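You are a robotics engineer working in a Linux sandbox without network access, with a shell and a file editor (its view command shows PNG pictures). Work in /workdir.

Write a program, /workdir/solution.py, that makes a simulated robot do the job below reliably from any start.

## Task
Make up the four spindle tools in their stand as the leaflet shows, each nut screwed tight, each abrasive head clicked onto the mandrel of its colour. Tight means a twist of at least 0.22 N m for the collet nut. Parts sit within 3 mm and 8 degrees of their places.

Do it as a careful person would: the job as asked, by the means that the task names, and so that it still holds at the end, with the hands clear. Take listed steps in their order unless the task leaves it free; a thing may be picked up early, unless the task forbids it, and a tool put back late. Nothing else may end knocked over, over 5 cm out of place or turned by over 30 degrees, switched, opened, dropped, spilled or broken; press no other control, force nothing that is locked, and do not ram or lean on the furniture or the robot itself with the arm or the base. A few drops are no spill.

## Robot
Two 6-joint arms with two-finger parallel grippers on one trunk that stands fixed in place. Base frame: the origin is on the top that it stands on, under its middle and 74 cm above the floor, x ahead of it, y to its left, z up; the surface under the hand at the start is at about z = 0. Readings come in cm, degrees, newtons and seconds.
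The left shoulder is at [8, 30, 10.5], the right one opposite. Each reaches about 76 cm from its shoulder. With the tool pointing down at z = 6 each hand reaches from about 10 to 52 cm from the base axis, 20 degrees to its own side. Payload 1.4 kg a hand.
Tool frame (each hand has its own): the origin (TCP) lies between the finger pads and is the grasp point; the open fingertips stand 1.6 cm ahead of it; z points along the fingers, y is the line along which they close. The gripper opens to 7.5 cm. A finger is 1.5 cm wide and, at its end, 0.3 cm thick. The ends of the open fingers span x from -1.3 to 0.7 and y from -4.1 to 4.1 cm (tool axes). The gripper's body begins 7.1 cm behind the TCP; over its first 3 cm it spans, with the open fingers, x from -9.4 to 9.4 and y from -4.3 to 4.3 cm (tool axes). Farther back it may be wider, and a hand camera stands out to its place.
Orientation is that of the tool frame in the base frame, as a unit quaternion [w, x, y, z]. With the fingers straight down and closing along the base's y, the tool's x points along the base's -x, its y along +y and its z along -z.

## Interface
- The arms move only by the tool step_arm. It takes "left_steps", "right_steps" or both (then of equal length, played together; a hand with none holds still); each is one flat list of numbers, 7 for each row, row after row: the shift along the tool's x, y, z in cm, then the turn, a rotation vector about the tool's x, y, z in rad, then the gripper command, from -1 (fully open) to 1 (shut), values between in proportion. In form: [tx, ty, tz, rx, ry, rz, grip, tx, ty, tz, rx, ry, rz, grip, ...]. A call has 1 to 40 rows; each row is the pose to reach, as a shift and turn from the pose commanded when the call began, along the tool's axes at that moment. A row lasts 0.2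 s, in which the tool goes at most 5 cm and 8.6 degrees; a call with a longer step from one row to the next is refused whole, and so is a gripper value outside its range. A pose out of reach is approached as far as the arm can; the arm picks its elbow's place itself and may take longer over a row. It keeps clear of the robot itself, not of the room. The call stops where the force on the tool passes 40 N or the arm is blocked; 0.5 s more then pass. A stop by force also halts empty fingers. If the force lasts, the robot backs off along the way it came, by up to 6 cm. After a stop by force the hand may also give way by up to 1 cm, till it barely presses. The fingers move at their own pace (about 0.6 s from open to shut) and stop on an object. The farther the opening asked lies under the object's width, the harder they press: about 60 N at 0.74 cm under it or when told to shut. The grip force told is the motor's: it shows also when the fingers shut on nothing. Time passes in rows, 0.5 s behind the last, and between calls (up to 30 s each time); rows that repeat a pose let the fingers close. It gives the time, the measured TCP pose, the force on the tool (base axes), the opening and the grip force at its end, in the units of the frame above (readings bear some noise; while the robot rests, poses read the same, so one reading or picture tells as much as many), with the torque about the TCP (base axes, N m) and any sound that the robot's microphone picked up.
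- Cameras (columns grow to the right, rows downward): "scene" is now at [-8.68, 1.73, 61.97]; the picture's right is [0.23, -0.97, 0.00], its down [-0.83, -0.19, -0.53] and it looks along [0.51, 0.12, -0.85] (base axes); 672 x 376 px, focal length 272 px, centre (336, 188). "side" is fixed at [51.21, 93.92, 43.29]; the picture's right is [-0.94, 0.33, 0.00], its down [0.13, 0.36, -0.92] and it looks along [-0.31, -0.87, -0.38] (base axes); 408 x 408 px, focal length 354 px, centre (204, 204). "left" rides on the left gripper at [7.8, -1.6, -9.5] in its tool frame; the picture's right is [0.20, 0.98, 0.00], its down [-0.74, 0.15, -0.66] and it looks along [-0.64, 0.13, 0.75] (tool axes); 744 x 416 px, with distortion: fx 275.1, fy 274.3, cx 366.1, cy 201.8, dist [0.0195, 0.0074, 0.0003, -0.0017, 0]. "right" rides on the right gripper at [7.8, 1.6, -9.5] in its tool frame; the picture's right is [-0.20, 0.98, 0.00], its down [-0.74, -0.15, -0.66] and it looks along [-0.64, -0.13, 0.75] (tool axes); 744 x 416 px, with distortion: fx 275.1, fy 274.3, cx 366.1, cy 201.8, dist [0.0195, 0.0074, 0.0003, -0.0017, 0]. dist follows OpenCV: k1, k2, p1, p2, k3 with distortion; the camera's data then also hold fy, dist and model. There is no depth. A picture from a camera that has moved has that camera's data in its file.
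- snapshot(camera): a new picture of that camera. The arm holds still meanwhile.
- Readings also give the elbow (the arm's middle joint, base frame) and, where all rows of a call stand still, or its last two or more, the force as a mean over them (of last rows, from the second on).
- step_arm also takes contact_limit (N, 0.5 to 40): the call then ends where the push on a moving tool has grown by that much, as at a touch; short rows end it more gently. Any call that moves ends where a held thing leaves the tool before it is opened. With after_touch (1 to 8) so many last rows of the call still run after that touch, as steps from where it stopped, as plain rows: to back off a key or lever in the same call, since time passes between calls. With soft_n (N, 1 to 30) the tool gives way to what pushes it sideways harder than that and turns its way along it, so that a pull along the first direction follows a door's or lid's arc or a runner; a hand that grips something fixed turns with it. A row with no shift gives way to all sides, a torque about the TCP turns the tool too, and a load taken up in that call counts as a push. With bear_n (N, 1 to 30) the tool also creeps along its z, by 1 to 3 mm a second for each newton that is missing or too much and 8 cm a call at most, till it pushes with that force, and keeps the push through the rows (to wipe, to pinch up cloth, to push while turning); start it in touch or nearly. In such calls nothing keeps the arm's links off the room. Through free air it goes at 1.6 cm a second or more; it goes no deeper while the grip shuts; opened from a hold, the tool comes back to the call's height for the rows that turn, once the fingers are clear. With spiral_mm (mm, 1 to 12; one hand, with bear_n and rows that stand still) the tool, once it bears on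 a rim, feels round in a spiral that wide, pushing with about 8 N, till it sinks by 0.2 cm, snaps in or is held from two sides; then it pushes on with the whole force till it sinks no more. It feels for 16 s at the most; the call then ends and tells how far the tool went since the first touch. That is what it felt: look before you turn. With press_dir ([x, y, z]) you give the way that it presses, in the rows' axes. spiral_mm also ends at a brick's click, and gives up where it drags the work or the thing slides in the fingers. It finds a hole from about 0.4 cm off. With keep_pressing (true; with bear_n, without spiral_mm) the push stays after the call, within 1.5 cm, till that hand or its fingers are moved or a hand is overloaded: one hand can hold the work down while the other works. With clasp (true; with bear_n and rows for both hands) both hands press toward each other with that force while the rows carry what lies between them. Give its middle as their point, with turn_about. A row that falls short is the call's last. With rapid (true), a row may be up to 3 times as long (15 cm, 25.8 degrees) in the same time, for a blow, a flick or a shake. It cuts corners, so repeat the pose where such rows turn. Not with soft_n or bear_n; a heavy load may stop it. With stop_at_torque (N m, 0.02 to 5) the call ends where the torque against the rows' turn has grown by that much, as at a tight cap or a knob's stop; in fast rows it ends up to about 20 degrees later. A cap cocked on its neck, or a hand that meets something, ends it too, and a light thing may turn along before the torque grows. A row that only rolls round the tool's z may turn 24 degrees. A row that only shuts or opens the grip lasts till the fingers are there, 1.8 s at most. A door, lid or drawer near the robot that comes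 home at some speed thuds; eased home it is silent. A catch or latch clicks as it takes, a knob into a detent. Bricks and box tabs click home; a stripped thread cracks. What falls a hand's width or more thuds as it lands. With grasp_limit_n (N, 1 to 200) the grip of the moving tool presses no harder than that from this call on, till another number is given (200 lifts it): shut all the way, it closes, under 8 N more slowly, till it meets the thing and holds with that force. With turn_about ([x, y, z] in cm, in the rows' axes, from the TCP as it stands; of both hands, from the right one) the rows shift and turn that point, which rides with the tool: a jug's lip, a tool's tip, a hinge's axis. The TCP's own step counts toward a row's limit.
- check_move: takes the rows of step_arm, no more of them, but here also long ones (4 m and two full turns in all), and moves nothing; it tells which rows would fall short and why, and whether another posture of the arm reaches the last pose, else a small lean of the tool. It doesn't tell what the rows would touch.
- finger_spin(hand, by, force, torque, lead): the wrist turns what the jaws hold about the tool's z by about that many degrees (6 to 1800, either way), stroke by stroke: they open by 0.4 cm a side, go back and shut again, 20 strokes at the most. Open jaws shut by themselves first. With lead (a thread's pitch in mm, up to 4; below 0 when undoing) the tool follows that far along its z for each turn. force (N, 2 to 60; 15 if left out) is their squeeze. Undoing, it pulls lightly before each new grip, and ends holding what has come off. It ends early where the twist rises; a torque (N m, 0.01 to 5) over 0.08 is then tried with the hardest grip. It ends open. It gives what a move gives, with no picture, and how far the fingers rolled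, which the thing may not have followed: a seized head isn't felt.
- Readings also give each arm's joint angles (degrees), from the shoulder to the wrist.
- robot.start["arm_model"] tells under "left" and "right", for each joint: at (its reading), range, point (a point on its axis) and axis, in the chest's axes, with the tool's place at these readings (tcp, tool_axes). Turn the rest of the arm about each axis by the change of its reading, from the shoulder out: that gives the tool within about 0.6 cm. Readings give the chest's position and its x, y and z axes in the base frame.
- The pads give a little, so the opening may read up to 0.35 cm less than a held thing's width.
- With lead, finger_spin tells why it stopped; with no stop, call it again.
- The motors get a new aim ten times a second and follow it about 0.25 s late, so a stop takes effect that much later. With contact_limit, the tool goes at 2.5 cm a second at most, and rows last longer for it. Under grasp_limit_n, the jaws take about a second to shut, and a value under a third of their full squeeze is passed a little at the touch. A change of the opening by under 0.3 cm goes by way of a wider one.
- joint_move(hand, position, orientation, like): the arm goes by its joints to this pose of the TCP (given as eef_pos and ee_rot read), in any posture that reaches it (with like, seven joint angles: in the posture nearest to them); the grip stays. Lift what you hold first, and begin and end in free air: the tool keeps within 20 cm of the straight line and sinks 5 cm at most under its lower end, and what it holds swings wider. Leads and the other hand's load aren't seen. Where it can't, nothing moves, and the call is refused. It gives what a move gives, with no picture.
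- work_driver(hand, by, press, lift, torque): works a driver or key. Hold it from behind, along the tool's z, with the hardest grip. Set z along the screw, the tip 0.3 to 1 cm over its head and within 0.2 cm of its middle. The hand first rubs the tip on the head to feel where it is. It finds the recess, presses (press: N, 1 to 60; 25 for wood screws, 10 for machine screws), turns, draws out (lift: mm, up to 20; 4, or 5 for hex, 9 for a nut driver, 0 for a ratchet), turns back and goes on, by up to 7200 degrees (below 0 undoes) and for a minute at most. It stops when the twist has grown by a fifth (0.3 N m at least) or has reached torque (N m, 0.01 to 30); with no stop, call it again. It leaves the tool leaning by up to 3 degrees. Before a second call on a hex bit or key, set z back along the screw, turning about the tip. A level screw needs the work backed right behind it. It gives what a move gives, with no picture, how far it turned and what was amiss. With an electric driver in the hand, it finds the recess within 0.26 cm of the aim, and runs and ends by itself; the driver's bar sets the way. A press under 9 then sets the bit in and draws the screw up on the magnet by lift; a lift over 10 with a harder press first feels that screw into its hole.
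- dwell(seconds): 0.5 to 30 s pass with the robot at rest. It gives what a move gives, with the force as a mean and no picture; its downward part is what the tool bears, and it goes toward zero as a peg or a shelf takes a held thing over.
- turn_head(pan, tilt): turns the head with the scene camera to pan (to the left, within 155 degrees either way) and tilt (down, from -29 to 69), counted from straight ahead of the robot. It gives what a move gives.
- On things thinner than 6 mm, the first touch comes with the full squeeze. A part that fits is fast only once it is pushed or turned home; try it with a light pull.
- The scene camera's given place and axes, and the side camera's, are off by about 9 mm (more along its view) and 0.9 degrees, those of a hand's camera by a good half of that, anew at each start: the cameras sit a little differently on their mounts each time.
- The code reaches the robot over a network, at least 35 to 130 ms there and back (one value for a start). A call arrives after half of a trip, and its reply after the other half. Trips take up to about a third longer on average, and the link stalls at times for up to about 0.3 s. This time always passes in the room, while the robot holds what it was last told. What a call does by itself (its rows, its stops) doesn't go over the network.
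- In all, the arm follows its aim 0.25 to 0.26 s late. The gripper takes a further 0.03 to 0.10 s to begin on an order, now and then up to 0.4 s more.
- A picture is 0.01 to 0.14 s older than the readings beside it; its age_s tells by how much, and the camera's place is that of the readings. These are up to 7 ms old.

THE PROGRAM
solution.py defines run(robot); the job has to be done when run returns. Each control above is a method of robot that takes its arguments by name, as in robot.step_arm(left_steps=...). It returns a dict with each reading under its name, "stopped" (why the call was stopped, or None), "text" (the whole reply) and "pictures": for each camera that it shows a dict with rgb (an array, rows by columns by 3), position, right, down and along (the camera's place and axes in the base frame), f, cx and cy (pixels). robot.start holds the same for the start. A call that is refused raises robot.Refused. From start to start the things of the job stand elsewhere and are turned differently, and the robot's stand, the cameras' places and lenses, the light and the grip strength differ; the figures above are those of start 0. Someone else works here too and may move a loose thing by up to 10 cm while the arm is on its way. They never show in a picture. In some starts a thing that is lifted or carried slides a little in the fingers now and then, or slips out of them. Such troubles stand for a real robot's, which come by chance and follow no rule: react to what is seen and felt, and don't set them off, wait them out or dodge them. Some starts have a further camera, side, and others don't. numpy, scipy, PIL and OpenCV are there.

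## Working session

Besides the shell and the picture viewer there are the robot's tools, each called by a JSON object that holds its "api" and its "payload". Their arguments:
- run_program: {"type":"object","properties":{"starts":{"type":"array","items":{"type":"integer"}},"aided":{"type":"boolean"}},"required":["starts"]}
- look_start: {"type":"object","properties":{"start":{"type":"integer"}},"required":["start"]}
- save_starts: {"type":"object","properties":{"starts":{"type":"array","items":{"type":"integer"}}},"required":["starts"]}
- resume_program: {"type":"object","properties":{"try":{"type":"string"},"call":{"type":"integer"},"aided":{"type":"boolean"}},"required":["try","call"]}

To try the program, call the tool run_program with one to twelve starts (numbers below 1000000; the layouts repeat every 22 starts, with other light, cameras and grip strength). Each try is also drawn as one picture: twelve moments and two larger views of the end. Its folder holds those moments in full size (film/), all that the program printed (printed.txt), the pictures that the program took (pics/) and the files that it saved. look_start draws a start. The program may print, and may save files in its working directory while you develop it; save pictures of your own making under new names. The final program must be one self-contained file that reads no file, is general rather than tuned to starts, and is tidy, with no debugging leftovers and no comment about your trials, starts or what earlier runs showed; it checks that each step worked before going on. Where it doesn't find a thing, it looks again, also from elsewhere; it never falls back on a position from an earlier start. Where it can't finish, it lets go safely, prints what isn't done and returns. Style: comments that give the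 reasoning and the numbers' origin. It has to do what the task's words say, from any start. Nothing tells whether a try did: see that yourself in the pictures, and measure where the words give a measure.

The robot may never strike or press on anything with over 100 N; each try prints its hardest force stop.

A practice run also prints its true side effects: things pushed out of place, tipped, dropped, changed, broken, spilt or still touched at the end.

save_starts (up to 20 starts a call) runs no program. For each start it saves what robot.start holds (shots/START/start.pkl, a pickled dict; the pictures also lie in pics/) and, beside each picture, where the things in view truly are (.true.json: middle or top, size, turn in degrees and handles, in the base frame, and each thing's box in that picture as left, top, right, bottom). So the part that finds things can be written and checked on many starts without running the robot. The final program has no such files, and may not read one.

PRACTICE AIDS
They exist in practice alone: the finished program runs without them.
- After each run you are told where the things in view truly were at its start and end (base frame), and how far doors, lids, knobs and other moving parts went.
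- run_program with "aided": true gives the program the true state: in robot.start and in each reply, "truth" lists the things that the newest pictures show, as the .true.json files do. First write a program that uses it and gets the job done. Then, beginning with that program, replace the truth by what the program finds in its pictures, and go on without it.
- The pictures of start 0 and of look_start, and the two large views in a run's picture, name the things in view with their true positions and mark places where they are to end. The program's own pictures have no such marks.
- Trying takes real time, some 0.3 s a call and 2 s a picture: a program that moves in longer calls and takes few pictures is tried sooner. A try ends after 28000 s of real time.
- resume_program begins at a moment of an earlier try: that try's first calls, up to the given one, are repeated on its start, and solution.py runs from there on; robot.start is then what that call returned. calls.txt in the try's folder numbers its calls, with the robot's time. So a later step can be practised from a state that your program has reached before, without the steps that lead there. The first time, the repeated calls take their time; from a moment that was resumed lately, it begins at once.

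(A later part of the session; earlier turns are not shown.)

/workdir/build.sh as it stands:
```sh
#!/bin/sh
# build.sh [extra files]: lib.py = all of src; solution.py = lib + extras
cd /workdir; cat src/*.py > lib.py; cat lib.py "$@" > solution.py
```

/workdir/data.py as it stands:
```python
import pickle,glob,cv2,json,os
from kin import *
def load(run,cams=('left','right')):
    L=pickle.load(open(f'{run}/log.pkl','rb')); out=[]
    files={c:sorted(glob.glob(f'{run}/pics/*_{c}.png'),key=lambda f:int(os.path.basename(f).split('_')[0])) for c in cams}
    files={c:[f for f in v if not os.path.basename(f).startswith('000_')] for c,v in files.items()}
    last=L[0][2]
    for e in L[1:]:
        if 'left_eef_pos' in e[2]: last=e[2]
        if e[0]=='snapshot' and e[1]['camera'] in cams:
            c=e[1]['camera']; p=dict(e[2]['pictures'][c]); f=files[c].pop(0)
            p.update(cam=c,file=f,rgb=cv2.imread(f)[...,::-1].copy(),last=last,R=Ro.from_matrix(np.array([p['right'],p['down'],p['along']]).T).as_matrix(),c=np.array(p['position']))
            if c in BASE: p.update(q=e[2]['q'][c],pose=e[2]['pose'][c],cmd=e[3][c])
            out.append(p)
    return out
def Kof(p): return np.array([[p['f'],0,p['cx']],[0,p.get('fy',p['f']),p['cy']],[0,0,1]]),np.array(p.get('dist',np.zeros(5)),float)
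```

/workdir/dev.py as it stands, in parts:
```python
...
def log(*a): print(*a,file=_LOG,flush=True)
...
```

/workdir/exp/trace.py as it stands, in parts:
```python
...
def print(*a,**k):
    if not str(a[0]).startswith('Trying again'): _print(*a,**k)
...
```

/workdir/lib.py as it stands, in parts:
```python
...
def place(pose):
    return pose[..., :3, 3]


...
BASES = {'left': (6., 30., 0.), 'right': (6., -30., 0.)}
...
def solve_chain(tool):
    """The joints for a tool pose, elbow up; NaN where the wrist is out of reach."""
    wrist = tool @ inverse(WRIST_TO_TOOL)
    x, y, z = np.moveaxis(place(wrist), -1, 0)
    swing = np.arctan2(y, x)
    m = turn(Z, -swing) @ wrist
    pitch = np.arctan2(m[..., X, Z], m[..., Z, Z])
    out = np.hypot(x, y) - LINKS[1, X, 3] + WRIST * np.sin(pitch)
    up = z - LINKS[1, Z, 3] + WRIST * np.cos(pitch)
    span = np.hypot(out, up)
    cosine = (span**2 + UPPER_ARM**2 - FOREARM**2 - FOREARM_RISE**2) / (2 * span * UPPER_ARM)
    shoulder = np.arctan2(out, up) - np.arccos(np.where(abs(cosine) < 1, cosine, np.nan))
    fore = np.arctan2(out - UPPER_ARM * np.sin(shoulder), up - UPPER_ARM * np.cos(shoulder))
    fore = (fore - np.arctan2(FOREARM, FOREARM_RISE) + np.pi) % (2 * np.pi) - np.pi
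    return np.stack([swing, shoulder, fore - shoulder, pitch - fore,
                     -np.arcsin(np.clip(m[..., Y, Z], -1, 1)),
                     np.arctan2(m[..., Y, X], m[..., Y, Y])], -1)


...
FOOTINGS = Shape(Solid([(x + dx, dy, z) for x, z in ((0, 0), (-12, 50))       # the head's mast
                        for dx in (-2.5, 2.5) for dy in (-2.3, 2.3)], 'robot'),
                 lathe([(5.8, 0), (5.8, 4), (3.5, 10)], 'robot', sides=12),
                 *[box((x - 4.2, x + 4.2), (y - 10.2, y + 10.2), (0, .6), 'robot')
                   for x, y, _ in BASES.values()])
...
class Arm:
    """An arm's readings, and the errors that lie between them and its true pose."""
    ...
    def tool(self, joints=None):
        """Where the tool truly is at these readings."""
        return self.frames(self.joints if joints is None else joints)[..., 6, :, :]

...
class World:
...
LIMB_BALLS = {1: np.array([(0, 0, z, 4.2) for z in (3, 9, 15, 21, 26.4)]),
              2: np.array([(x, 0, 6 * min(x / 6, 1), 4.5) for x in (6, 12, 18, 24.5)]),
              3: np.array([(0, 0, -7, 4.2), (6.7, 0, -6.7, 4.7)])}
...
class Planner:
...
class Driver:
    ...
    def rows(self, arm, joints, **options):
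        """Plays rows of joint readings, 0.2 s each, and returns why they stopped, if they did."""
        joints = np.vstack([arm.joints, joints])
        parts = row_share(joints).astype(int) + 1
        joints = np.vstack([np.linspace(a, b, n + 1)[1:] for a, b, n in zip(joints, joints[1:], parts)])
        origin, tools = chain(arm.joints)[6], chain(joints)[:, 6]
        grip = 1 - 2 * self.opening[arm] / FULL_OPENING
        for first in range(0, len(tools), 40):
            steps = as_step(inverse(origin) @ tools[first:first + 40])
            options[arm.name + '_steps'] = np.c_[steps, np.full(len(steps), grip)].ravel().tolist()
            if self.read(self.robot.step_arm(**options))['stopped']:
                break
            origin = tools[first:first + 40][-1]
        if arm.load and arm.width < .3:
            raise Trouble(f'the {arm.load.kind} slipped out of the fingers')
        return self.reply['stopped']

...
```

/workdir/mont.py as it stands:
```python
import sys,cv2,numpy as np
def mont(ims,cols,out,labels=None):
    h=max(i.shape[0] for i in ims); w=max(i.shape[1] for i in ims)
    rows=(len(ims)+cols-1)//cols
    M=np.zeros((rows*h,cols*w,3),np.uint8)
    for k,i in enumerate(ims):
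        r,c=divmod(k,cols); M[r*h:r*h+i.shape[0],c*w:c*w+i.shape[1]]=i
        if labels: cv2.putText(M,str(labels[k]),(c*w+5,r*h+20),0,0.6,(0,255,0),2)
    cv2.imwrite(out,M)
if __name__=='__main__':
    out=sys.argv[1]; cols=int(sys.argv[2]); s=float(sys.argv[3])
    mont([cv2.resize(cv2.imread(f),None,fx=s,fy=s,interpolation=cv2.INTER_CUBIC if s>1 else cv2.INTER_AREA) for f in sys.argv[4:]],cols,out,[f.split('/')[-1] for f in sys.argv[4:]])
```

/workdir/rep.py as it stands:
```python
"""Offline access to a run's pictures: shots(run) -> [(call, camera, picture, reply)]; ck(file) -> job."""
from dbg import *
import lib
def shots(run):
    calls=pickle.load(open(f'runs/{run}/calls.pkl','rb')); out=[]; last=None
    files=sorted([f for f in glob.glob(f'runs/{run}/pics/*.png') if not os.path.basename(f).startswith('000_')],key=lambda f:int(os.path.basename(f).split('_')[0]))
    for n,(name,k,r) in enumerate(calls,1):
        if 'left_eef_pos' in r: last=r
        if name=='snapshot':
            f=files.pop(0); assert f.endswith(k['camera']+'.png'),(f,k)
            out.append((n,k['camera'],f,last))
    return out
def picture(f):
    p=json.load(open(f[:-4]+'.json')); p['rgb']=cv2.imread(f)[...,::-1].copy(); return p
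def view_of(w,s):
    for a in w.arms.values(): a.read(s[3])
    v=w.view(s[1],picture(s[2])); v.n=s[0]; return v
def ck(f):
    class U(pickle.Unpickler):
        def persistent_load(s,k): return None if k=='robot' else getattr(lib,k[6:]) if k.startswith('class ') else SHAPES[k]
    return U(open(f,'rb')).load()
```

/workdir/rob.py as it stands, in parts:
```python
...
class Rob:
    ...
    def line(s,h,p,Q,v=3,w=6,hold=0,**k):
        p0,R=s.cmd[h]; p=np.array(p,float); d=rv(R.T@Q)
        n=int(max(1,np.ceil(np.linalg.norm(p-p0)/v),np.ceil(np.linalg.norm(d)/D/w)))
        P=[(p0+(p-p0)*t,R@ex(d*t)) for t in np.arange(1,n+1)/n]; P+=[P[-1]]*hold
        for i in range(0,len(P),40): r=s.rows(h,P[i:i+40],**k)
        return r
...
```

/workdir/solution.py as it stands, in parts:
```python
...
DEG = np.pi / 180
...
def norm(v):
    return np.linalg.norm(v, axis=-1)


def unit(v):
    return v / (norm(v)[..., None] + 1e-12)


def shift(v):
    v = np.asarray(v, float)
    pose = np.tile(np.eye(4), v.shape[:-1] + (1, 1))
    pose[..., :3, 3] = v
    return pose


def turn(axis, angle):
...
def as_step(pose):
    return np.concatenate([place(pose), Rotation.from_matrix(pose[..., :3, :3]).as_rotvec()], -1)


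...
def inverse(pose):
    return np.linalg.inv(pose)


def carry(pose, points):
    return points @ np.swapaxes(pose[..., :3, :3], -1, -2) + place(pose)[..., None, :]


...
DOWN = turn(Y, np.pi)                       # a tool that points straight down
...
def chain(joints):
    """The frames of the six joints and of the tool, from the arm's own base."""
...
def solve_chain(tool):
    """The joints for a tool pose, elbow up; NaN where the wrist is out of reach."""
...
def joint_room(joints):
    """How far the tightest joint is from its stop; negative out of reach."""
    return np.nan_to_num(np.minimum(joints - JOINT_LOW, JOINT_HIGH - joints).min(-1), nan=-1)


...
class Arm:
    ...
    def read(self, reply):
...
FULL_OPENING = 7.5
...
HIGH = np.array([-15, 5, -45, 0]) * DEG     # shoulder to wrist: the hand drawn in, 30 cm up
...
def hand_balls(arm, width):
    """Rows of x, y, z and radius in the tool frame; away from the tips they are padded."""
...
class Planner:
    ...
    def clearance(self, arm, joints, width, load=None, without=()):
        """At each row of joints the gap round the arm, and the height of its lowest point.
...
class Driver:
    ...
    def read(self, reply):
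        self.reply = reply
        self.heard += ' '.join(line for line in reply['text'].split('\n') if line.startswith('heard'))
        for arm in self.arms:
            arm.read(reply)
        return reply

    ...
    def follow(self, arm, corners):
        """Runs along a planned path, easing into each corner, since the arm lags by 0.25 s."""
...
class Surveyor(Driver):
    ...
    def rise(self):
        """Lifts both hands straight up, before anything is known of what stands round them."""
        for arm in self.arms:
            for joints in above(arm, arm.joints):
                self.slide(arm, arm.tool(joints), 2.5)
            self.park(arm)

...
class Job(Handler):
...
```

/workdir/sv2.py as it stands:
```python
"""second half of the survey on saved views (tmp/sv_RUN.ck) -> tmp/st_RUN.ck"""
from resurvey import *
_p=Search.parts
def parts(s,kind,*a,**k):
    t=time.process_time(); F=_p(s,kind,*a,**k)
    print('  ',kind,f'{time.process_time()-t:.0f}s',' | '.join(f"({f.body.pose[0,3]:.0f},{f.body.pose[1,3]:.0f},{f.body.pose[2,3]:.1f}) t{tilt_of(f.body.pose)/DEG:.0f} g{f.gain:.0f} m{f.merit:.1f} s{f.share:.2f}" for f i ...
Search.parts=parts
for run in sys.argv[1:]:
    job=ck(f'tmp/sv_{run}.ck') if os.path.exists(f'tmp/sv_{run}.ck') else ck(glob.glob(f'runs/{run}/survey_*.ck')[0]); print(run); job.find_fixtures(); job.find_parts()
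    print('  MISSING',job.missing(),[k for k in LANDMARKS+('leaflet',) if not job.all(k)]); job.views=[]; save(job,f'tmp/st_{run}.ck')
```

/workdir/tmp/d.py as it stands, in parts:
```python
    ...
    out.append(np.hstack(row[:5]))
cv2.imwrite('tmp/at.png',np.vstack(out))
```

```bash
cd /workdir && grep -l check_move exp/* runs/*/calls.txt 2>/dev/null | head; python - <<'EOF'
from rep import *
import re
# all places where the simulator held the arm back: final joints of those calls
R=[]
for run in sorted(glob.glob('runs/02[13]_start*')):
    calls=pickle.load(open(run+'/calls.pkl','rb'))
    for n,(name,k,r) in enumerate(calls,1):
        if name=='step_arm' and 'out of reach' in r['text']:
            l=[x for x in r['text'].split('\n') if 'out of reach' in x][0]; R.append((run,n,l))
import collections
print(collections.Counter(re.sub(r'[\d.]+','N',re.findall(r'\(row \d+: ([^;)]*)',l)[0]) for _,_,l in R if re.findall(r'\(row \d+: ([^;)]*)',l)))
print(collections.Counter(r for r,_,_ in R))
print([l for _,_,l in R if 'body' not in l][:5])
EOF
```

```text
runs/003_start6/calls.txt
Counter({"the arm would meet the robot's body": 50, "the arm can't take that pose from this posture": 2})
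Counter({'runs/023_start1': 25, 'runs/023_start2': 11, 'runs/023_start0': 9, 'runs/023_start10': 6, 'runs/021_start8': 1})
["left hand out of reach, approached as far as the arm can: row 1 (row 1: the arm can't take that pose from this posture; short by 0.0 cm and 3.0 degrees)", "left hand out of reach, approached as far as the arm can: row 1 (row 1: the arm can't take that pose from this posture; short by 0.0 cm and 5.0 degrees)"]
```

```bash
cd /workdir && grep check_move runs/003_start6/calls.txt | head -3 | cut -c1-300; grep -i -B1 -A6 'check' runs/003_start6/printed.txt | head -40 | cut -c1-400; ls runs/003_start6 exp; grep -n -A8 'check' rob.py | head -40
```

```text
4 1.3 s check_move
exp:
common.py
e1.py
e2.py
e3.py
e4.py
f1.py
g1.py
m1.py
m2.py
m3.py
m4.py
m5.py
m6.py
m7.py
s1.py
trace.py

runs/003_start6:
calls.txt
film
film.png
pics
printed.txt
solution.py
```

```bash
cd /workdir && cat > exp/k1.py <<'EOF'
def main(robot):
    job=Job(robot); rnd=np.random.default_rng(int(robot.start['left_eef_pos'][0]*100)); out=[]
    job.rise(); arm=job.arms[0]; t0=time.time()
    mid=np.r_[0,HIGH,0]; job.follow(arm,[mid]); origin=chain(arm.joints)[6]
    while len(out)<NCHECK:
        # a goal near the robot's own body, approached from above
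        if rnd.random()<.65: a=rnd.uniform(-130,130)*DEG; r=rnd.uniform(4,18); p=np.array([r*np.cos(a),r*np.sin(a),rnd.uniform(1.5,9)])
        else: p=np.array([rnd.uniform(-14,8),rnd.uniform(-38,-12),rnd.uniform(1.5,12)])
        T=shift(p)@turn(Z,rnd.uniform(-np.pi,np.pi))@turn(Y,-rnd.uniform(-40,60)*DEG)@DOWN
        d=unit(np.r_[rnd.normal(size=2)*.5+unit(p[:2]) if norm(p[:2])<18.1 else unit(p[:2]-(-6,-30))+rnd.normal(size=2)*.4,rnd.uniform(0,1.5)])
        TT=shift(np.outer(np.linspace(10,0,21),d))@T; q=solve_chain(TT)
        if joint_room(q).min()<2*DEG: continue
        gap=job.planner.clearance(arm,q,FULL_OPENING)[0]
        fr=chain(q); hb=hand_balls(arm,FULL_OPENING)
        if gap[0]<2 or gap[-1]>1 or (carry(fr[:,6],hb[:,:3])[...,2]-hb[:,3]).min()<0: continue
        up=np.r_[q[0,0],HIGH,q[0,5]]; way=np.vstack([np.linspace(arm.joints,up,9)[1:],np.linspace(up,q[0],12)[1:-1],q])
        width=rnd.choice([3.8,5.6,7.5]); steps=as_step(inverse(origin)@chain(way)[:,6])
        try: r=robot.r.check_move(left_steps=np.c_[steps,np.full(len(steps),1-2*width/7.5)].ravel().tolist())
        except robot.Refused as e: log('refused',e); continue
        out.append((way,width,r['text'],gap))
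        if len(out)<4: print(len(way),gap[::4],r['text'][:700],list(r))
    pickle.dump(out,open('checks.pkl','wb')); print('real',time.time()-t0)
NCHECK=40
EOF
./build.sh dev.py exp/k1.py; python -c "import ast;ast.parse(open('solution.py').read())"
```

```text
(no output)
```

{"api": "run_program", "payload": {"starts": [6]}}

```text
start 6: the program ran to its end; ended at 20 s after 45 calls; force stops 0; side effects: none; picture: runs/024_start6/film.png
truly, at the start (base frame, cm): collet chuck middle [24.8, 17.9, 4.8], turned 79.0 degrees; spring collet middle [39.3, 43.8, 1.7], turned -127.0 degrees; router bit middle [32.5, -29.3, 4.9], turned -90.0 degrees; collet chuck middle [49.5, 23.5, 4.8], turned -158.0 degrees; spring collet middle [48.7, 34.1, 1.7], turned -151.0 degrees; red mandrel middle [32.5, -20.3, 4.6], turned -90.0 degrees; collet chuck middle [41.7, 17.8, 4.8], turned 25.0 degrees; spring collet middle [26.7, 8.6, 1.7], turned 175.0 degrees; blue mandrel middle [32.5, -33.8, 4.6], turned -90.0 degrees; collet chuck middle [12.2, 12.2, 4.8], turned 150.0 degrees; spring collet middle [45.9, 41.8, 1.7], turned -64.0 degrees; yellow mandrel middle [32.5, -24.8, 4.6], turned -90.0 degrees; collet nut middle [17.6, -12.7, 1.2], turned -30.0 degrees; collet nut middle [26.3, 0.9, 1.2], turned -58.0 degrees; flap wheel middle [45.3, -6.9, 1.9], turned -8.0 degrees; collet nut middle [23.5, -24.8, 1.2], turned 34.0 degrees
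truly, at the end (base frame, cm): collet chuck middle [24.8, 17.9, 4.8], turned 79.0 degrees; spring collet middle [39.3, 43.8, 1.7], turned -127.0 degrees; router bit middle [32.5, -29.3, 4.9], turned -90.0 degrees; collet chuck middle [49.5, 23.5, 4.8], turned -158.0 degrees; spring collet middle [48.7, 34.1, 1.7], turned -151.0 degrees; red mandrel middle [32.5, -20.3, 4.6], turned -90.0 degrees; collet chuck middle [41.7, 17.8, 4.8], turned 25.0 degrees; spring collet middle [26.7, 8.6, 1.7], turned 175.0 degrees; blue mandrel middle [32.5, -33.8, 4.6], turned -90.0 degrees; collet chuck middle [12.2, 12.2, 4.8], turned 150.0 degrees; spring collet middle [45.9, 41.8, 1.7], turned -64.0 degrees; yellow mandrel middle [32.5, -24.8, 4.6], turned -90.0 degrees; collet nut middle [17.6, -12.7, 1.2], turned -30.0 degrees; collet nut middle [26.3, 0.9, 1.2], turned -58.0 degrees; flap wheel middle [45.3, -6.9, 1.9], turned -8.0 degrees; collet nut middle [23.5, -24.8, 1.2], turned 34.0 degrees
39 [ 3.    2.35  0.89 -0.56 -1.96 -3.04] left hand would fall short: row 29, 30, 31, 32, 33, 34, 35, 36, 37, 38, 39 (row 29: the arm would meet the robot's body; short by 0.6 cm and 0.0 degrees; no clear posture reaches the last pose from here) ['stopped', 'text', 'left hand would fall short', 'pictures']
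39 [ 2.03  0.88 -0.53 -1.84 -2.95 -3.64] left hand would fall short: row 32, 33, 34, 35, 36, 37, 38, 39 (row 32: the arm would meet the robot's body; short by 0.4 cm and 0.0 degrees; no clear posture reaches the last pose from here; it does with the tool turned by [12.0, 27.0, -7.0] degrees about the base axes) ['stopped', 'text', 'left hand would fall short', 'pictures']
39 [3.   2.34 1.51 1.12 1.   0.28] every row is in reach ['stopped', 'text', 'every row is in reach', 'pictures']
real 16.878232955932617
calls 5 t=14 cpu=1
```

```bash
cd /workdir && sed -i 's/^NCHECK=40/NCHECK=700/; s/if len(out)<4: print/if len(out)<0: print/; s/or gap\[-1\]>1 or/or gap[-1]>1.5 or/' exp/k1.py && ./build.sh dev.py exp/k1.py
```

```text
(no output)
```

{"api": "run_program", "payload": {"starts": [6,2,4]}}

```text
start 6: the program ran to its end; ended at 119 s after 705 calls; force stops 0; side effects: none; picture: runs/025_start6/film.png
truly, at the start (base frame, cm): collet chuck middle [24.8, 17.9, 4.8], turned 79.0 degrees; spring collet middle [39.3, 43.8, 1.7], turned -127.0 degrees; router bit middle [32.5, -29.3, 4.9], turned -90.0 degrees; collet chuck middle [49.5, 23.5, 4.8], turned -158.0 degrees; spring collet middle [48.7, 34.1, 1.7], turned -151.0 degrees; red mandrel middle [32.5, -20.3, 4.6], turned -90.0 degrees; collet chuck middle [41.7, 17.8, 4.8], turned 25.0 degrees; spring collet middle [26.7, 8.6, 1.7], turned 175.0 degrees; blue mandrel middle [32.5, -33.8, 4.6], turned -90.0 degrees; collet chuck middle [12.2, 12.2, 4.8], turned 150.0 degrees; spring collet middle [45.9, 41.8, 1.7], turned -64.0 degrees; yellow mandrel middle [32.5, -24.8, 4.6], turned -90.0 degrees; collet nut middle [17.6, -12.7, 1.2], turned -30.0 degrees; collet nut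 middle [26.3, 0.9, 1.2], turned -58.0 degrees; flap wheel middle [45.3, -6.9, 1.9], turned -8.0 degrees; collet nut middle [23.5, -24.8, 1.2], turned 34.0 degrees
truly, at the end (base frame, cm): collet chuck middle [24.8, 17.9, 4.8], turned 79.0 degrees; spring collet middle [39.3, 43.8, 1.7], turned -127.0 degrees; router bit middle [32.5, -29.3, 4.9], turned -90.0 degrees; collet chuck middle [49.5, 23.5, 4.8], turned -158.0 degrees; spring collet middle [48.7, 34.1, 1.7], turned -151.0 degrees; red mandrel middle [32.5, -20.3, 4.6], turned -90.0 degrees; collet chuck middle [41.7, 17.8, 4.8], turned 25.0 degrees; spring collet middle [26.7, 8.6, 1.7], turned 175.0 degrees; blue mandrel middle [32.5, -33.8, 4.6], turned -90.0 degrees; collet chuck middle [12.2, 12.2, 4.8], turned 150.0 degrees; spring collet middle [45.9, 41.8, 1.7], turned -64.0 degrees; yellow mandrel middle [32.5, -24.8, 4.6], turned -90.0 degrees; collet nut middle [17.6, -12.7, 1.2], turned -30.0 degrees; collet nut middle [26.3, 0.9, 1.2], turned -58.0 degrees; flap wheel middle [45.3, -6.9, 1.9], turned -8.0 degrees; collet nut middle [23.5, -24.8, 1.2], turned 34.0 degrees
real 263.9916265010834
calls 5 t=14 cpu=6

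start 2: the program ran to its end; ended at 84 s after 705 calls; force stops 0; side effects: none; picture: runs/025_start2/film.png
truly, at the start (base frame, cm): collet chuck middle [56.7, 29.9, 4.8], turned -16.0 degrees; spring collet middle [12.4, 21.9, 1.7], turned 5.0 degrees; router bit middle [32.5, -39.3, 4.9], turned -90.0 degrees; collet chuck middle [25.6, -17.4, 4.8], turned 63.0 degrees; spring collet middle [34.9, 31.0, 1.7], turned 93.0 degrees; red mandrel middle [32.5, -30.3, 4.6], turned -90.0 degrees; collet chuck middle [38.9, -9.0, 4.8], turned 110.0 degrees; spring collet middle [44.9, -7.2, 1.7], turned 62.0 degrees; blue mandrel middle [32.5, -43.8, 4.6], turned -90.0 degrees; collet chuck middle [20.8, -3.4, 4.8], turned 52.0 degrees; spring collet middle [11.1, -1.5, 1.7], turned -138.0 degrees; yellow mandrel middle [32.5, -34.8, 4.6], turned -90.0 degrees; collet nut middle [24.7, -34.9, 1.2], turned -133.0 degrees; collet nut middle [48.1, -38.3, 1.2], turned 71.0 degrees; flap wheel middle [19.0, -53.3, 1.9], turned 98.0 degrees; collet nut middle [37.4, -53.0, 1.2], turned -145.0 degrees
truly, at the end (base frame, cm): collet chuck middle [56.7, 29.9, 4.8], turned -16.0 degrees; spring collet middle [12.4, 21.9, 1.7], turned 5.0 degrees; router bit middle [32.5, -39.3, 4.9], turned -90.0 degrees; collet chuck middle [25.6, -17.4, 4.8], turned 63.0 degrees; spring collet middle [34.9, 31.0, 1.7], turned 93.0 degrees; red mandrel middle [32.5, -30.3, 4.6], turned -90.0 degrees; collet chuck middle [38.9, -9.0, 4.8], turned 110.0 degrees; spring collet middle [44.9, -7.2, 1.7], turned 62.0 degrees; blue mandrel middle [32.5, -43.8, 4.6], turned -90.0 degrees; collet chuck middle [20.8, -3.4, 4.8], turned 52.0 degrees; spring collet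 middle [11.1, -1.5, 1.7], turned -138.0 degrees; yellow mandrel middle [32.5, -34.8, 4.6], turned -90.0 degrees; collet nut middle [24.7, -34.9, 1.2], turned -133.0 degrees; collet nut middle [48.1, -38.3, 1.2], turned 71.0 degrees; flap wheel middle [19.0, -53.3, 1.9], turned 98.0 degrees; collet nut middle [37.4, -53.0, 1.2], turned -145.0 degrees
real 256.73089361190796
calls 5 t=14 cpu=6

start 4: the program ran to its end; ended at 72 s after 705 calls; force stops 0; side effects: none; picture: runs/025_start4/film.png
truly, at the start (base frame, cm): collet chuck middle [51.7, 33.1, 4.8], turned -110.0 degrees; spring collet middle [24.6, 26.0, 1.7], turned -162.0 degrees; router bit middle [32.5, -9.3, 4.9], turned -90.0 degrees; collet chuck middle [30.9, 66.2, 4.8], turned 16.0 degrees; spring collet middle [23.3, 66.8, 1.7], turned -113.0 degrees; red mandrel middle [32.5, -0.3, 4.6], turned -90.0 degrees; collet chuck middle [43.5, 22.3, 4.8], turned -133.0 degrees; spring collet middle [46.8, 56.6, 1.7], turned -88.0 degrees; blue mandrel middle [32.5, -13.8, 4.6], turned -90.0 degrees; collet chuck middle [32.9, 40.3, 4.5], turned 113.0 degrees; spring collet middle [8.9, 44.5, 1.7], turned -15.0 degrees; yellow mandrel middle [32.5, -4.8, 4.6], turned -90.0 degrees; collet nut middle [27.6, 15.5, 1.2], turned 131.0 degrees; collet nut middle [46.9, 3.0, 1.2], turned -3.0 degrees; flap wheel middle [13.9, 16.6, 1.9], turned 19.0 degrees; collet nut middle [45.9, -21.9, 1.2], turned -69.0 degrees
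truly, at the end (base frame, cm): collet chuck middle [51.7, 33.1, 4.8], turned -110.0 degrees; spring collet middle [24.6, 26.0, 1.7], turned -162.0 degrees; router bit middle [32.5, -9.3, 4.9], turned -90.0 degrees; collet chuck middle [30.9, 66.2, 4.8], turned 16.0 degrees; spring collet middle [23.3, 66.8, 1.7], turned -113.0 degrees; red mandrel middle [32.5, -0.3, 4.6], turned -90.0 degrees; collet chuck middle [43.5, 22.3, 4.8], turned -133.0 degrees; spring collet middle [46.8, 56.6, 1.7], turned -88.0 degrees; blue mandrel middle [32.5, -13.8, 4.6], turned -90.0 degrees; collet chuck middle [32.9, 40.3, 4.5], turned 113.0 degrees; spring collet middle [8.9, 44.5, 1.7], turned -15.0 degrees; yellow mandrel middle [32.5, -4.8, 4.6], turned -90.0 degrees; collet nut middle [27.6, 15.5, 1.2], turned 131.0 degrees; collet nut middle [46.9, 3.0, 1.2], turned -3.0 degrees; flap wheel middle [13.9, 16.6, 1.9], turned 19.0 degrees; collet nut middle [45.9, -21.9, 1.2], turned -69.0 degrees
real 242.25965404510498
calls 5 t=14 cpu=7
```

```bash
cd /workdir && export OMP_NUM_THREADS=1 && cat > self1.py <<'EOF'
from dbg import *
import re,collections
D=[]
for f in glob.glob('runs/025_start*/checks.pkl'): D+=pickle.load(open(f,'rb'))
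why=collections.Counter(); B=[]; OK=[]
for way,width,text,gap in D:
    m=re.search(r'\(row (\d+): ([^;)]*)(?:; short by ([\d.]+) cm and ([\d.]+))?',text)
    if not m: why['ok']+=1; OK.append((way[-1],width)); continue
    k=int(m[1])-1; why[m[2],k>=19]+=1
    if 'body' in m[2] and k>=19:
        s=float(m[3]); B.append((way[k-1],way[k],width,s,float(m[4])))
if __name__=='__main__':
    print(why); print(collections.Counter(b[3] for b in B))
    arm=Arm('left'); I=np.full((900,1500,3),255,np.uint8); P=Planner(World())
    # which of my balls is nearest to which of my obstacles at the boundary
    cnt=collections.defaultdict(list)
    for q0,q,w,s,a in B:
        fr=shift(BASES['left'])@chain(q); hb=hand_balls(arm,w); c=carry(fr[6],hb[:,:3])
        allc=np.vstack([c,carry(fr[3],LIMB_BALLS[3][:,:3]),carry(fr[2],LIMB_BALLS[2][:,:3])]); r=np.r_[hb[:,3],LIMB_BALLS[3][:,3],LIMB_BALLS[2][:,3]]
        G={}
        for n,sol in zip(('mast','foot','plate'),FOOTINGS.solids): G[n]=(allc@sol.planes[:,:3].T+sol.planes[:,3]).max(1)-r
        for n,o in enumerate(np.vstack([carry(fr[1],LIMB_BALLS[1][:,:3]),carry(fr[0],np.array([(0,0,3.),(1,0,8)]))])): G[f'own{n}']=norm(c-o)-hb[:,3]-4.8
        n=min(G,key=lambda n:G[n].min()); k=G[n].argmin()
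        part='limb' if k>=len(hb) else 'tip' if hb[k,2]>-2.5 else 'fing' if hb[k,2]>-7 else 'palm' if hb[k,2]>-8 else 'cam' if hb[k,0]>=0 else 'body'
        cnt[n,part].append(G[n][k])
    for k in sorted(cnt): print(k,len(cnt[k]),np.percentile(cnt[k],[0,10,50,90,100]))
EOF
python self1.py
```

```text
Counter({("the arm would meet the robot's body", True): 1374, 'ok': 498, ("the arm would meet the robot's body", False): 179, ('joint 4 at its end (1 is at the shoulder', False): 35, ('joint 6 at its end (1 is at the shoulder', False): 7, ('joint 4, 6 at its end (1 is at the shoulder', False): 4, ('joint 1, 4 at its end (1 is at the shoulder', False): 2, ('joint 1 at its end (1 is at the shoulder', False): 1})
Counter({0.4: 295, 0.6: 277, 0.7: 267, 0.5: 250, 0.3: 171, 0.8: 114})
('foot', 'cam') 6 [-2.4  -2.26 -1.48 -1.12 -1.1 ]
('foot', 'fing') 41 [-2.04 -1.7  -0.62  0.2   0.88]
('foot', 'limb') 1 [2.1 2.1 2.1 2.1 2.1]
('foot', 'palm') 5 [-2.05 -1.91 -1.58 -0.87 -0.55]
('foot', 'tip') 75 [-1.68 -1.27 -0.1   0.83  1.4 ]
('mast', 'body') 2 [-0.51 -0.47 -0.34 -0.21 -0.18]
('mast', 'cam') 24 [-1.72 -1.23 -0.59  0.22  1.96]
('mast', 'fing') 22 [-1.38 -0.99 -0.44  0.4   1.42]
('mast', 'limb') 12 [-2.6  -1.7  -0.39  1.85  2.53]
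('mast', 'palm') 7 [-1.37 -1.29 -1.05  0.07  0.65]
('mast', 'tip') 1 [0.1 0.1 0.1 0.1 0.1]
('own0', 'cam') 219 [-1.79 -1.24 -0.7   0.72  3.05]
('own0', 'fing') 361 [-0.84  0.06  1.1   2.24  4.6 ]
('own0', 'palm') 106 [-0.02  0.59  2.34  3.15  4.7 ]
('own0', 'tip') 1 [1.03 1.03 1.03 1.03 1.03]
('own1', 'cam') 100 [-2.55 -2.19 -0.68  1.78  4.13]
('own2', 'cam') 1 [0.13 0.13 0.13 0.13 0.13]
('own5', 'cam') 2 [-1.14 -1.13 -1.11 -1.08 -1.07]
('own5', 'tip') 2 [-0.27 -0.17  0.21  0.59  0.69]
('own6', 'cam') 107 [-0.93 -0.41  0.38  1.02  3.8 ]
('own6', 'fing') 140 [-0.44  0.55  1.42  2.47  3.21]
('own6', 'palm') 23 [-0.05  0.38  1.31  2.23  3.74]
('own6', 'tip') 15 [-0.33  0.25  0.84  1.34  1.89]
('plate', 'cam') 4 [0.82 1.   2.07 2.92 2.99]
('plate', 'fing') 9 [2.05 2.13 2.57 3.68 4.13]
('plate', 'tip') 88 [0.08 1.   2.23 3.4  4.67]
```

```bash
cd /workdir && export OMP_NUM_THREADS=1 && cat > self2.py <<'EOF'
from self1 import *
# carve: all ball positions of free rows; show the free space's boundary in the frames base, 0, 1
arm=Arm('left'); Q=[];W=[]
for way,width,text,gap in D:
    m=re.search(r'\(row (\d+): ',text); k=int(m[1])-1 if m else len(way)
    if k>19: Q+=list(way[max(18,k-6):k]); W+=[width]*(k-max(18,k-6))
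Q=np.array(Q); W=np.array(W); P=[];R=[];F=[]
for w in (3.8,5.6,7.5):
    fr=shift(BASES['left'])@chain(Q[W==w]); hb=hand_balls(arm,w); P.append(carry(fr[:,6],hb[:,:3])); R.append(np.tile(hb[:,3],(len(fr),1))); F.append(fr)
P=np.concatenate(P);R=np.concatenate(R);F=np.concatenate(F); S=9
def slab(P,R,ax,cut,lo,hi,ext):
    a,b=ax; I=np.zeros((int((ext[1]-ext[0])*S),int((ext[3]-ext[2])*S),3),np.uint8); P=P.reshape(-1,3);R=R.ravel()
    d=np.maximum(np.maximum(lo-P[:,cut],P[:,cut]-hi),0); k=d<R
    for p,r in zip(P[k],np.sqrt(R[k]**2-d[k]**2)): cv2.circle(I,(int((ext[3]-p[b])*S),int((ext[1]-p[a])*S)),int(r*S),(200,200,200),-1)
    for v in range(-40,50,5):
        cv2.line(I,(0,int((ext[1]-v)*S)),(2000,int((ext[1]-v)*S)),(0,0,255) if v==0 else (120,60,0)); cv2.line(I,(int((ext[3]-v)*S),0),(int((ext[3]-v)*S),2000),(0,0,255) if v==0 else (120,60,0))
    cv2.putText(I,f'{"xyz"[cut]} {lo}..{hi}',(3,14),0,.5,(0,255,0)); return I
e=(-15,20,-17,17); L=P-BASES['left']; L0=carry(inverse(F[:,0]),P); L1=carry(inverse(F[:,1]),P)
rows=[np.hstack([slab(L,R,(0,1),2,a,b,e) for a,b in ((0,1),(1.5,2.5),(3,4),(5,6),(7,8))]),
      np.hstack([slab(L0,R,(0,1),2,a,b,e) for a,b in ((3,4),(6,7),(9,10),(12,13))]+[slab(L1,R,(2,0),1,-2,2,(-5,30,-17,17))]),
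      np.hstack([slab(P,R,(0,1),2,a,b,(-18,17,-14,20)) for a,b in ((0,2),(3,5),(7,9),(12,14),(18,22))])]
cv2.imwrite('tmp/at.png',np.vstack(rows))
EOF
python self2.py
```

```text
(no output)
```

View /workdir/tmp/at.png

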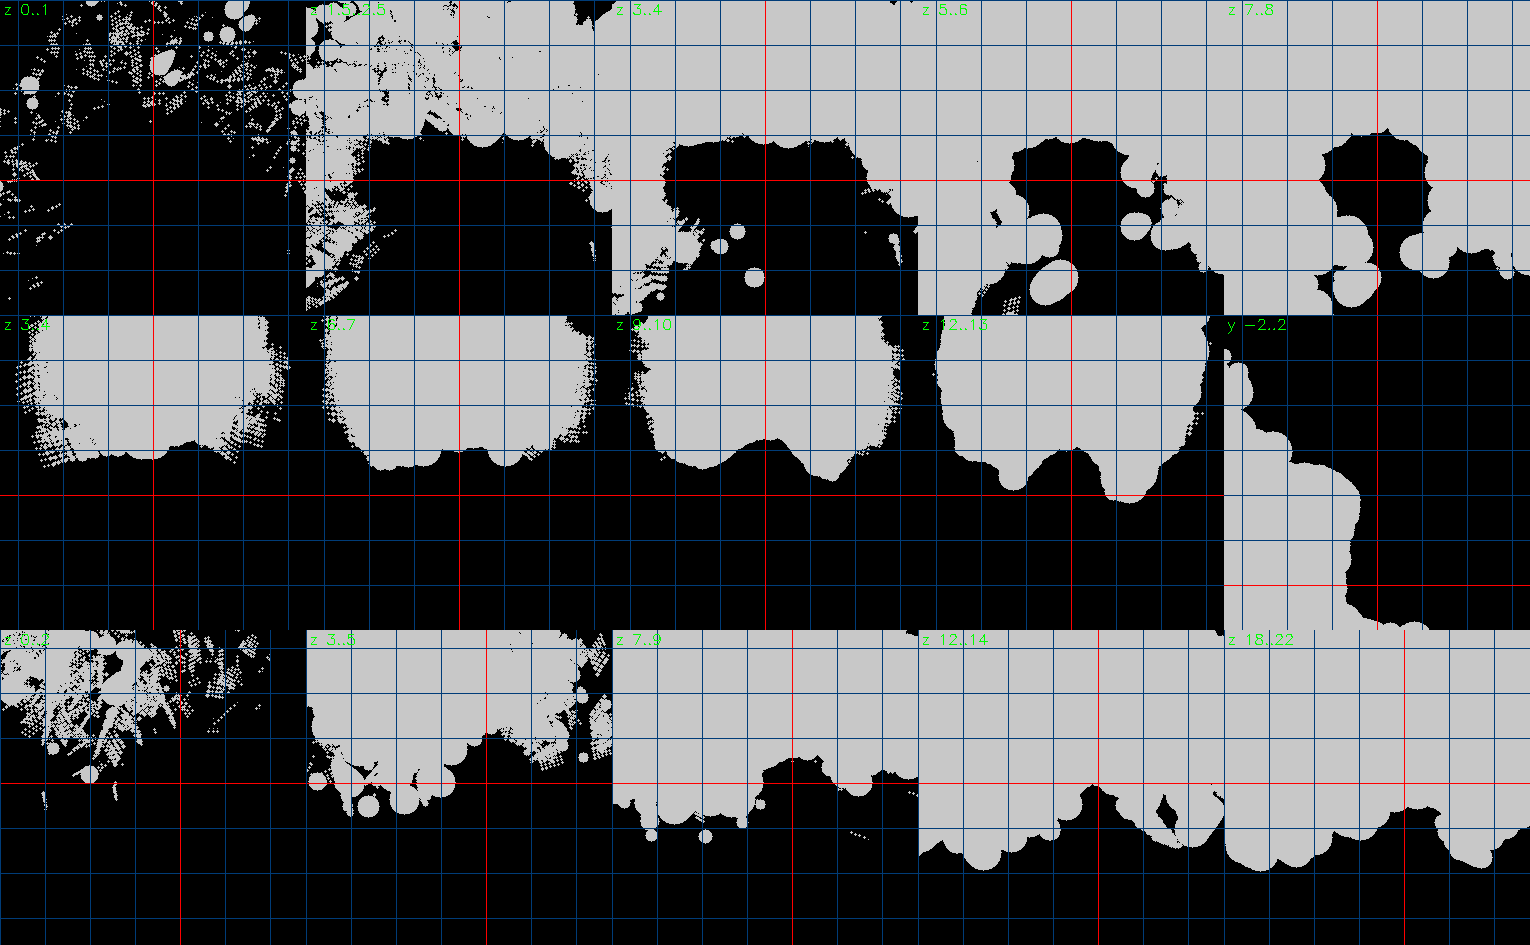

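```bash
cd /workdir && export OMP_NUM_THREADS=1 && cat > self3.py <<'EOF'
from self1 import *
from scipy.optimize import least_squares
arm=Arm('left')
def data(fixw=None):
    C=[]
    for q0,q,w,s,a in B:
        qb=q+(q0-q)*s/.5; fr=shift(BASES['left'])@chain(qb); hb=hand_balls(arm,fixw or w)
        C.append((fr,np.vstack([carry(fr[6],hb[:,:3]),carry(fr[3],LIMB_BALLS[3][:,:3]),carry(fr[2],LIMB_BALLS[2][:,:3])])))
    return np.array([c[0] for c in C]),np.array([c[1] for c in C]),np.r_[hb[:,3],LIMB_BALLS[3][:,3],LIMB_BALLS[2][:,3]],hb
def bx(p,lo,hi): return np.maximum(np.array(lo)-p,p-np.array(hi)).max(-1)
names='px py pz cr cz tx ty tz0 tz1 ux uy uz fr fz fr2 mx my tip fing heel palm cam body limb'.split()
x0=np.array([5,11,4,5.5,8,6,5,6,14,4.5,4.5,-4,5.8,4,3.5,2.5,2.3,0,0,0,0,0,0,0.])
for fixw in (None,7.5):
    F,C,r,hb=data(fixw); n=len(hb)
    grp=np.array([0 if z>-2.5 else (1 if x>-4 else 2) if z>-7 else 3 if z>-8 else 4 if x>=0 else 5 for x,y,z,_ in hb]+[6]*6)
    L=C-BASES['left']; L0=carry(inverse(F[:,0]),C); L1=carry(inverse(F[:,1]),C); far=np.r_[np.zeros(n),np.full(6,99)]
    def G(x):
        p=SimpleNamespace(**dict(zip(names,x))); R=r+x[17:][grp]; rad=norm(C[...,:2])
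        g=[bx(L,(-p.px,-p.py,-9),(p.px,p.py,p.pz)),np.maximum(norm(L[...,:2])-p.cr,L[...,2]-p.cz),
           bx(L0,(-5,-p.ty,p.tz0),(p.tx,p.ty,p.tz1))+far,bx(L1,(-4,-p.uy,p.uz),(p.ux,p.uy,28))+far,
           np.maximum(rad-p.fr,C[...,2]-p.fz),np.maximum(rad-p.fr2,C[...,2]-10),np.maximum(abs(C[...,0]+.24*C[...,2])*.97-p.mx,abs(C[...,1])-p.my)]
        return np.array(g)-R
    s=least_squares(lambda x:np.r_[G(x).min((0,2)),.5*(x-x0)],x0,loss='soft_l1',f_scale=.3); g=G(s.x); e=g.min((0,2))
    print(fixw,'cost',s.cost,np.percentile(e,[1,10,50,90,97,99]),dict(zip(names,s.x.round(1))))
    o=g.min(2).argmin(0); b=grp[g.min(0).argmin(1)]
    for k,nm in enumerate('plate col turret upper foot foot2 mast'.split()):
        print('  ',nm,[(j,int(((o==k)&(b==j)).sum()),round(float(np.percentile(e[(o==k)&(b==j)],95)),1)) for j in range(7) if ((o==k)&(b==j)).sum()>3])
EOF
python self3.py | sed 's/np.float64//g'
```

```text
None cost 104.42933602535871 [-1.15 -0.63 -0.01  0.73  1.04  1.23] {'px': (3.9), 'py': (11.0), 'pz': (5.7), 'cr': (4.8), 'cz': (8.0), 'tx': (5.8), 'ty': (3.1), 'tz0': (8.8), 'tz1': (12.8), 'ux': (4.4), 'uy': (1.8), 'uz': (-3.3), 'fr': (6.2), 'fz': (4.4), 'fr2': (3.5), 'mx': (2.9), 'my': (1.7), 'tip': (0.2), 'fing': (-0.0), 'heel': (0.1), 'palm': (-0.6), 'cam': (-0.6), 'body': (-0.7), 'limb': (-1.0)}
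   plate [(0, 242, 0.8), (1, 26, 0.9), (2, 41, 0.7), (4, 28, 0.8)]
   col []
   turret [(0, 13, 0.9), (1, 92, 0.7), (2, 21, 1.0), (3, 8, 0.7), (4, 75, 0.9)]
   upper [(0, 167, 0.9), (1, 154, 0.9), (2, 96, 1.2), (3, 17, 0.7), (4, 196, 0.7)]
   foot [(0, 37, 0.8)]
   foot2 [(0, 44, 1.1), (1, 13, 0.8), (2, 24, 0.9), (4, 4, 0.2)]
   mast [(1, 9, 1.2), (2, 19, 0.4), (4, 23, 1.0), (6, 5, 0.4)]
7.5 cost 51.38190342002057 [-0.99 -0.43  0.    0.39  0.63  0.85] {'px': (4.3), 'py': (11.2), 'pz': (6.1), 'cr': (4.9), 'cz': (8.0), 'tx': (5.7), 'ty': (3.6), 'tz0': (6.0), 'tz1': (13.8), 'ux': (4.5), 'uy': (2.1), 'uz': (-3.7), 'fr': (5.8), 'fz': (5.2), 'fr2': (3.6), 'mx': (3.6), 'my': (1.7), 'tip': (-0.4), 'fing': (-0.6), 'heel': (-0.6), 'palm': (-0.9), 'cam': (-0.9), 'body': (-1.1), 'limb': (-1.8)}
   plate [(0, 239, 0.5), (1, 17, 0.4), (2, 32, 0.2), (4, 32, 0.8)]
   col []
   turret [(0, 13, 0.3), (1, 99, 0.5), (2, 20, 0.3), (3, 5, 0.5), (4, 100, 0.6)]
   upper [(0, 179, 0.3), (1, 163, 0.3), (2, 78, 0.5), (3, 17, 0.7), (4, 187, 0.7)]
   foot [(0, 33, 0.2), (2, 4, -0.1)]
   foot2 [(0, 38, 0.3), (1, 10, 0.2), (2, 18, 0.2)]
   mast [(0, 4, 0.4), (1, 16, 0.8), (2, 20, 0.3), (3, 9, 0.3), (4, 23, 0.6), (6, 5, 0.3)]
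```

```bash
cd /workdir && export OMP_NUM_THREADS=1 && cat > self4.py <<'EOF'
from rep import *
def bx(p,lo,hi): return np.maximum(np.array(lo)-p,p-np.array(hi)).max(-1)
p=SimpleNamespace(px=4.3,py=11.2,pz=6.1,tx=5.7,ty=3.6,tz0=6,tz1=13.8,ux=4.5,uy=2.1,uz=-3.7,fr=5.8,fz=5.2,fr2=3.6,mx=3.6,my=1.7)
pad=np.array([-.4,-.6,-.6,-.9,-.9,-1.1])
def G(arm,q,w):
    F=shift(BASES[arm.name])@chain(q); hb=hand_balls(arm,w); C=carry(F[6],hb[:,:3])
    grp=np.array([0 if z>-2.5 else (1 if x>-4 else 2) if z>-7 else 3 if z>-8 else 4 if x>=0 else 5 for x,y,z,_ in hb]); R=hb[:,3]+pad[grp]
    L=C-BASES[arm.name]; L0=carry(inverse(F[0]),C); L1=carry(inverse(F[1]),C); rad=norm(C[:,:2])
    g=np.array([bx(L,(-p.px,-p.py,-9),(p.px,p.py,p.pz)),bx(L0,(-5,-p.ty,p.tz0),(p.tx,p.ty,p.tz1)),bx(L1,(-4,-p.uy,p.uz),(p.ux,p.uy,28)),
       np.maximum(rad-p.fr,C[:,2]-p.fz),np.maximum(rad-p.fr2,C[:,2]-10),np.maximum(abs(C[:,0]+.24*C[:,2])*.97-p.mx,abs(C[:,1])-p.my)])-R
    Lo=C-BASES['right' if arm.name=='left' else 'left']; g=np.vstack([g,bx(Lo,(-p.px,-p.py,-9),(p.px,p.py,p.pz))-R])
    return round(g.min(),1),int(g.min(1).argmin())
for run in sorted(glob.glob('runs/023_start*')):
    calls=pickle.load(open(run+'/calls.pkl','rb')); last=-9
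    for n,(name,k,r) in enumerate(calls,1):
        if name=='step_arm' and "robot's body" in r['text']:
            arm=Arm('left' if 'left_steps' in k else 'right'); arm.read(r)
            if n>last+1: print(run[5:],n,arm.name,arm.width,place(arm.tool()).round(1),'actual',G(arm,arm.joints,arm.width),'open',G(arm,arm.joints,7.5))
            last=n
EOF
python self4.py | sed 's/np.float64//g'
```

```text
023_start0 849 left 3.13 [5.  3.2 6.6] actual ((0.4), 4) open ((-1.7), 4)
023_start0 855 left 4.61 [6.5 3.1 9.6] actual ((1.0), 4) open ((0.1), 4)
023_start0 857 left 4.61 [5.2 5.1 5.1] actual ((0.3), 3) open ((-0.8), 4)
023_start0 859 left 4.61 [5.  5.4 5. ] actual ((0.1), 4) open ((-1.1), 4)
023_start0 865 left 4.61 [4.5 6.4 3.4] actual ((0.1), 3) open ((-0.6), 4)
023_start1 247 right 5.64 [ 13.8 -37.5   8.3] actual ((-0.1), 2) open ((-0.2), 1)
023_start1 249 right 5.64 [ 13.7 -37.6   7.7] actual ((-0.1), 2) open ((-0.3), 1)
023_start1 255 right 5.62 [ 13.7 -37.6   7.7] actual ((-0.1), 2) open ((-0.3), 1)
023_start1 258 right 5.6 [ 13.2 -40.8   9.6] actual ((1.1), 2) open ((0.4), 2)
023_start1 260 right 5.6 [ 13.3 -40.4   8.2] actual ((0.3), 2) open ((-0.4), 2)
023_start1 266 right 5.68 [ 13.2 -40.4   8.2] actual ((0.2), 2) open ((-0.4), 2)
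023_start1 269 right 5.68 [ 15.5 -37.7   9.5] actual ((0.6), 2) open ((-0.2), 2)
023_start1 271 right 5.68 [ 15.  -37.7   7.6] actual ((-0.1), 2) open ((-0.9), 2)
023_start1 277 right 5.6 [ 14.9 -37.8   7.5] actual ((-0.1), 2) open ((-0.9), 2)
023_start1 281 right 5.6 [ 14.3 -40.1   7.6] actual ((0.6), 2) open ((-0.3), 1)
023_start1 283 right 5.6 [ 14.2 -39.8   5.9] actual ((-0.1), 2) open ((-0.9), 2)
023_start1 289 right 5.56 [ 14.2 -39.7   5.8] actual ((-0.2), 2) open ((-0.9), 2)
023_start1 377 right 5.6 [ 13.8 -38.8   6. ] actual ((0.5), 2) open ((-0.2), 0)
023_start10 388 left 3.81 [13.5 35.6  7.9] actual ((0.3), 2) open ((0.0), 2)
023_start10 390 left 3.81 [12.8 35.4  5.4] actual ((0.1), 2) open ((-1.3), 0)
023_start2 199 right 3.8 [11.8 22.5  7.2] actual ((0.4), 6) open ((0.4), 6)
023_start2 211 left 3.8 [12.4 21.   9. ] actual ((1.3), 2) open ((-0.1), 2)
023_start2 213 left 3.8 [12.2 21.3  7.9] actual ((0.5), 0) open ((-0.3), 2)
023_start2 219 left 3.8 [12.2 21.3  7.7] actual ((0.5), 0) open ((-0.3), 2)
023_start2 222 left 3.8 [13.3 21.8  8.3] actual ((1.2), 2) open ((0.0), 2)
```

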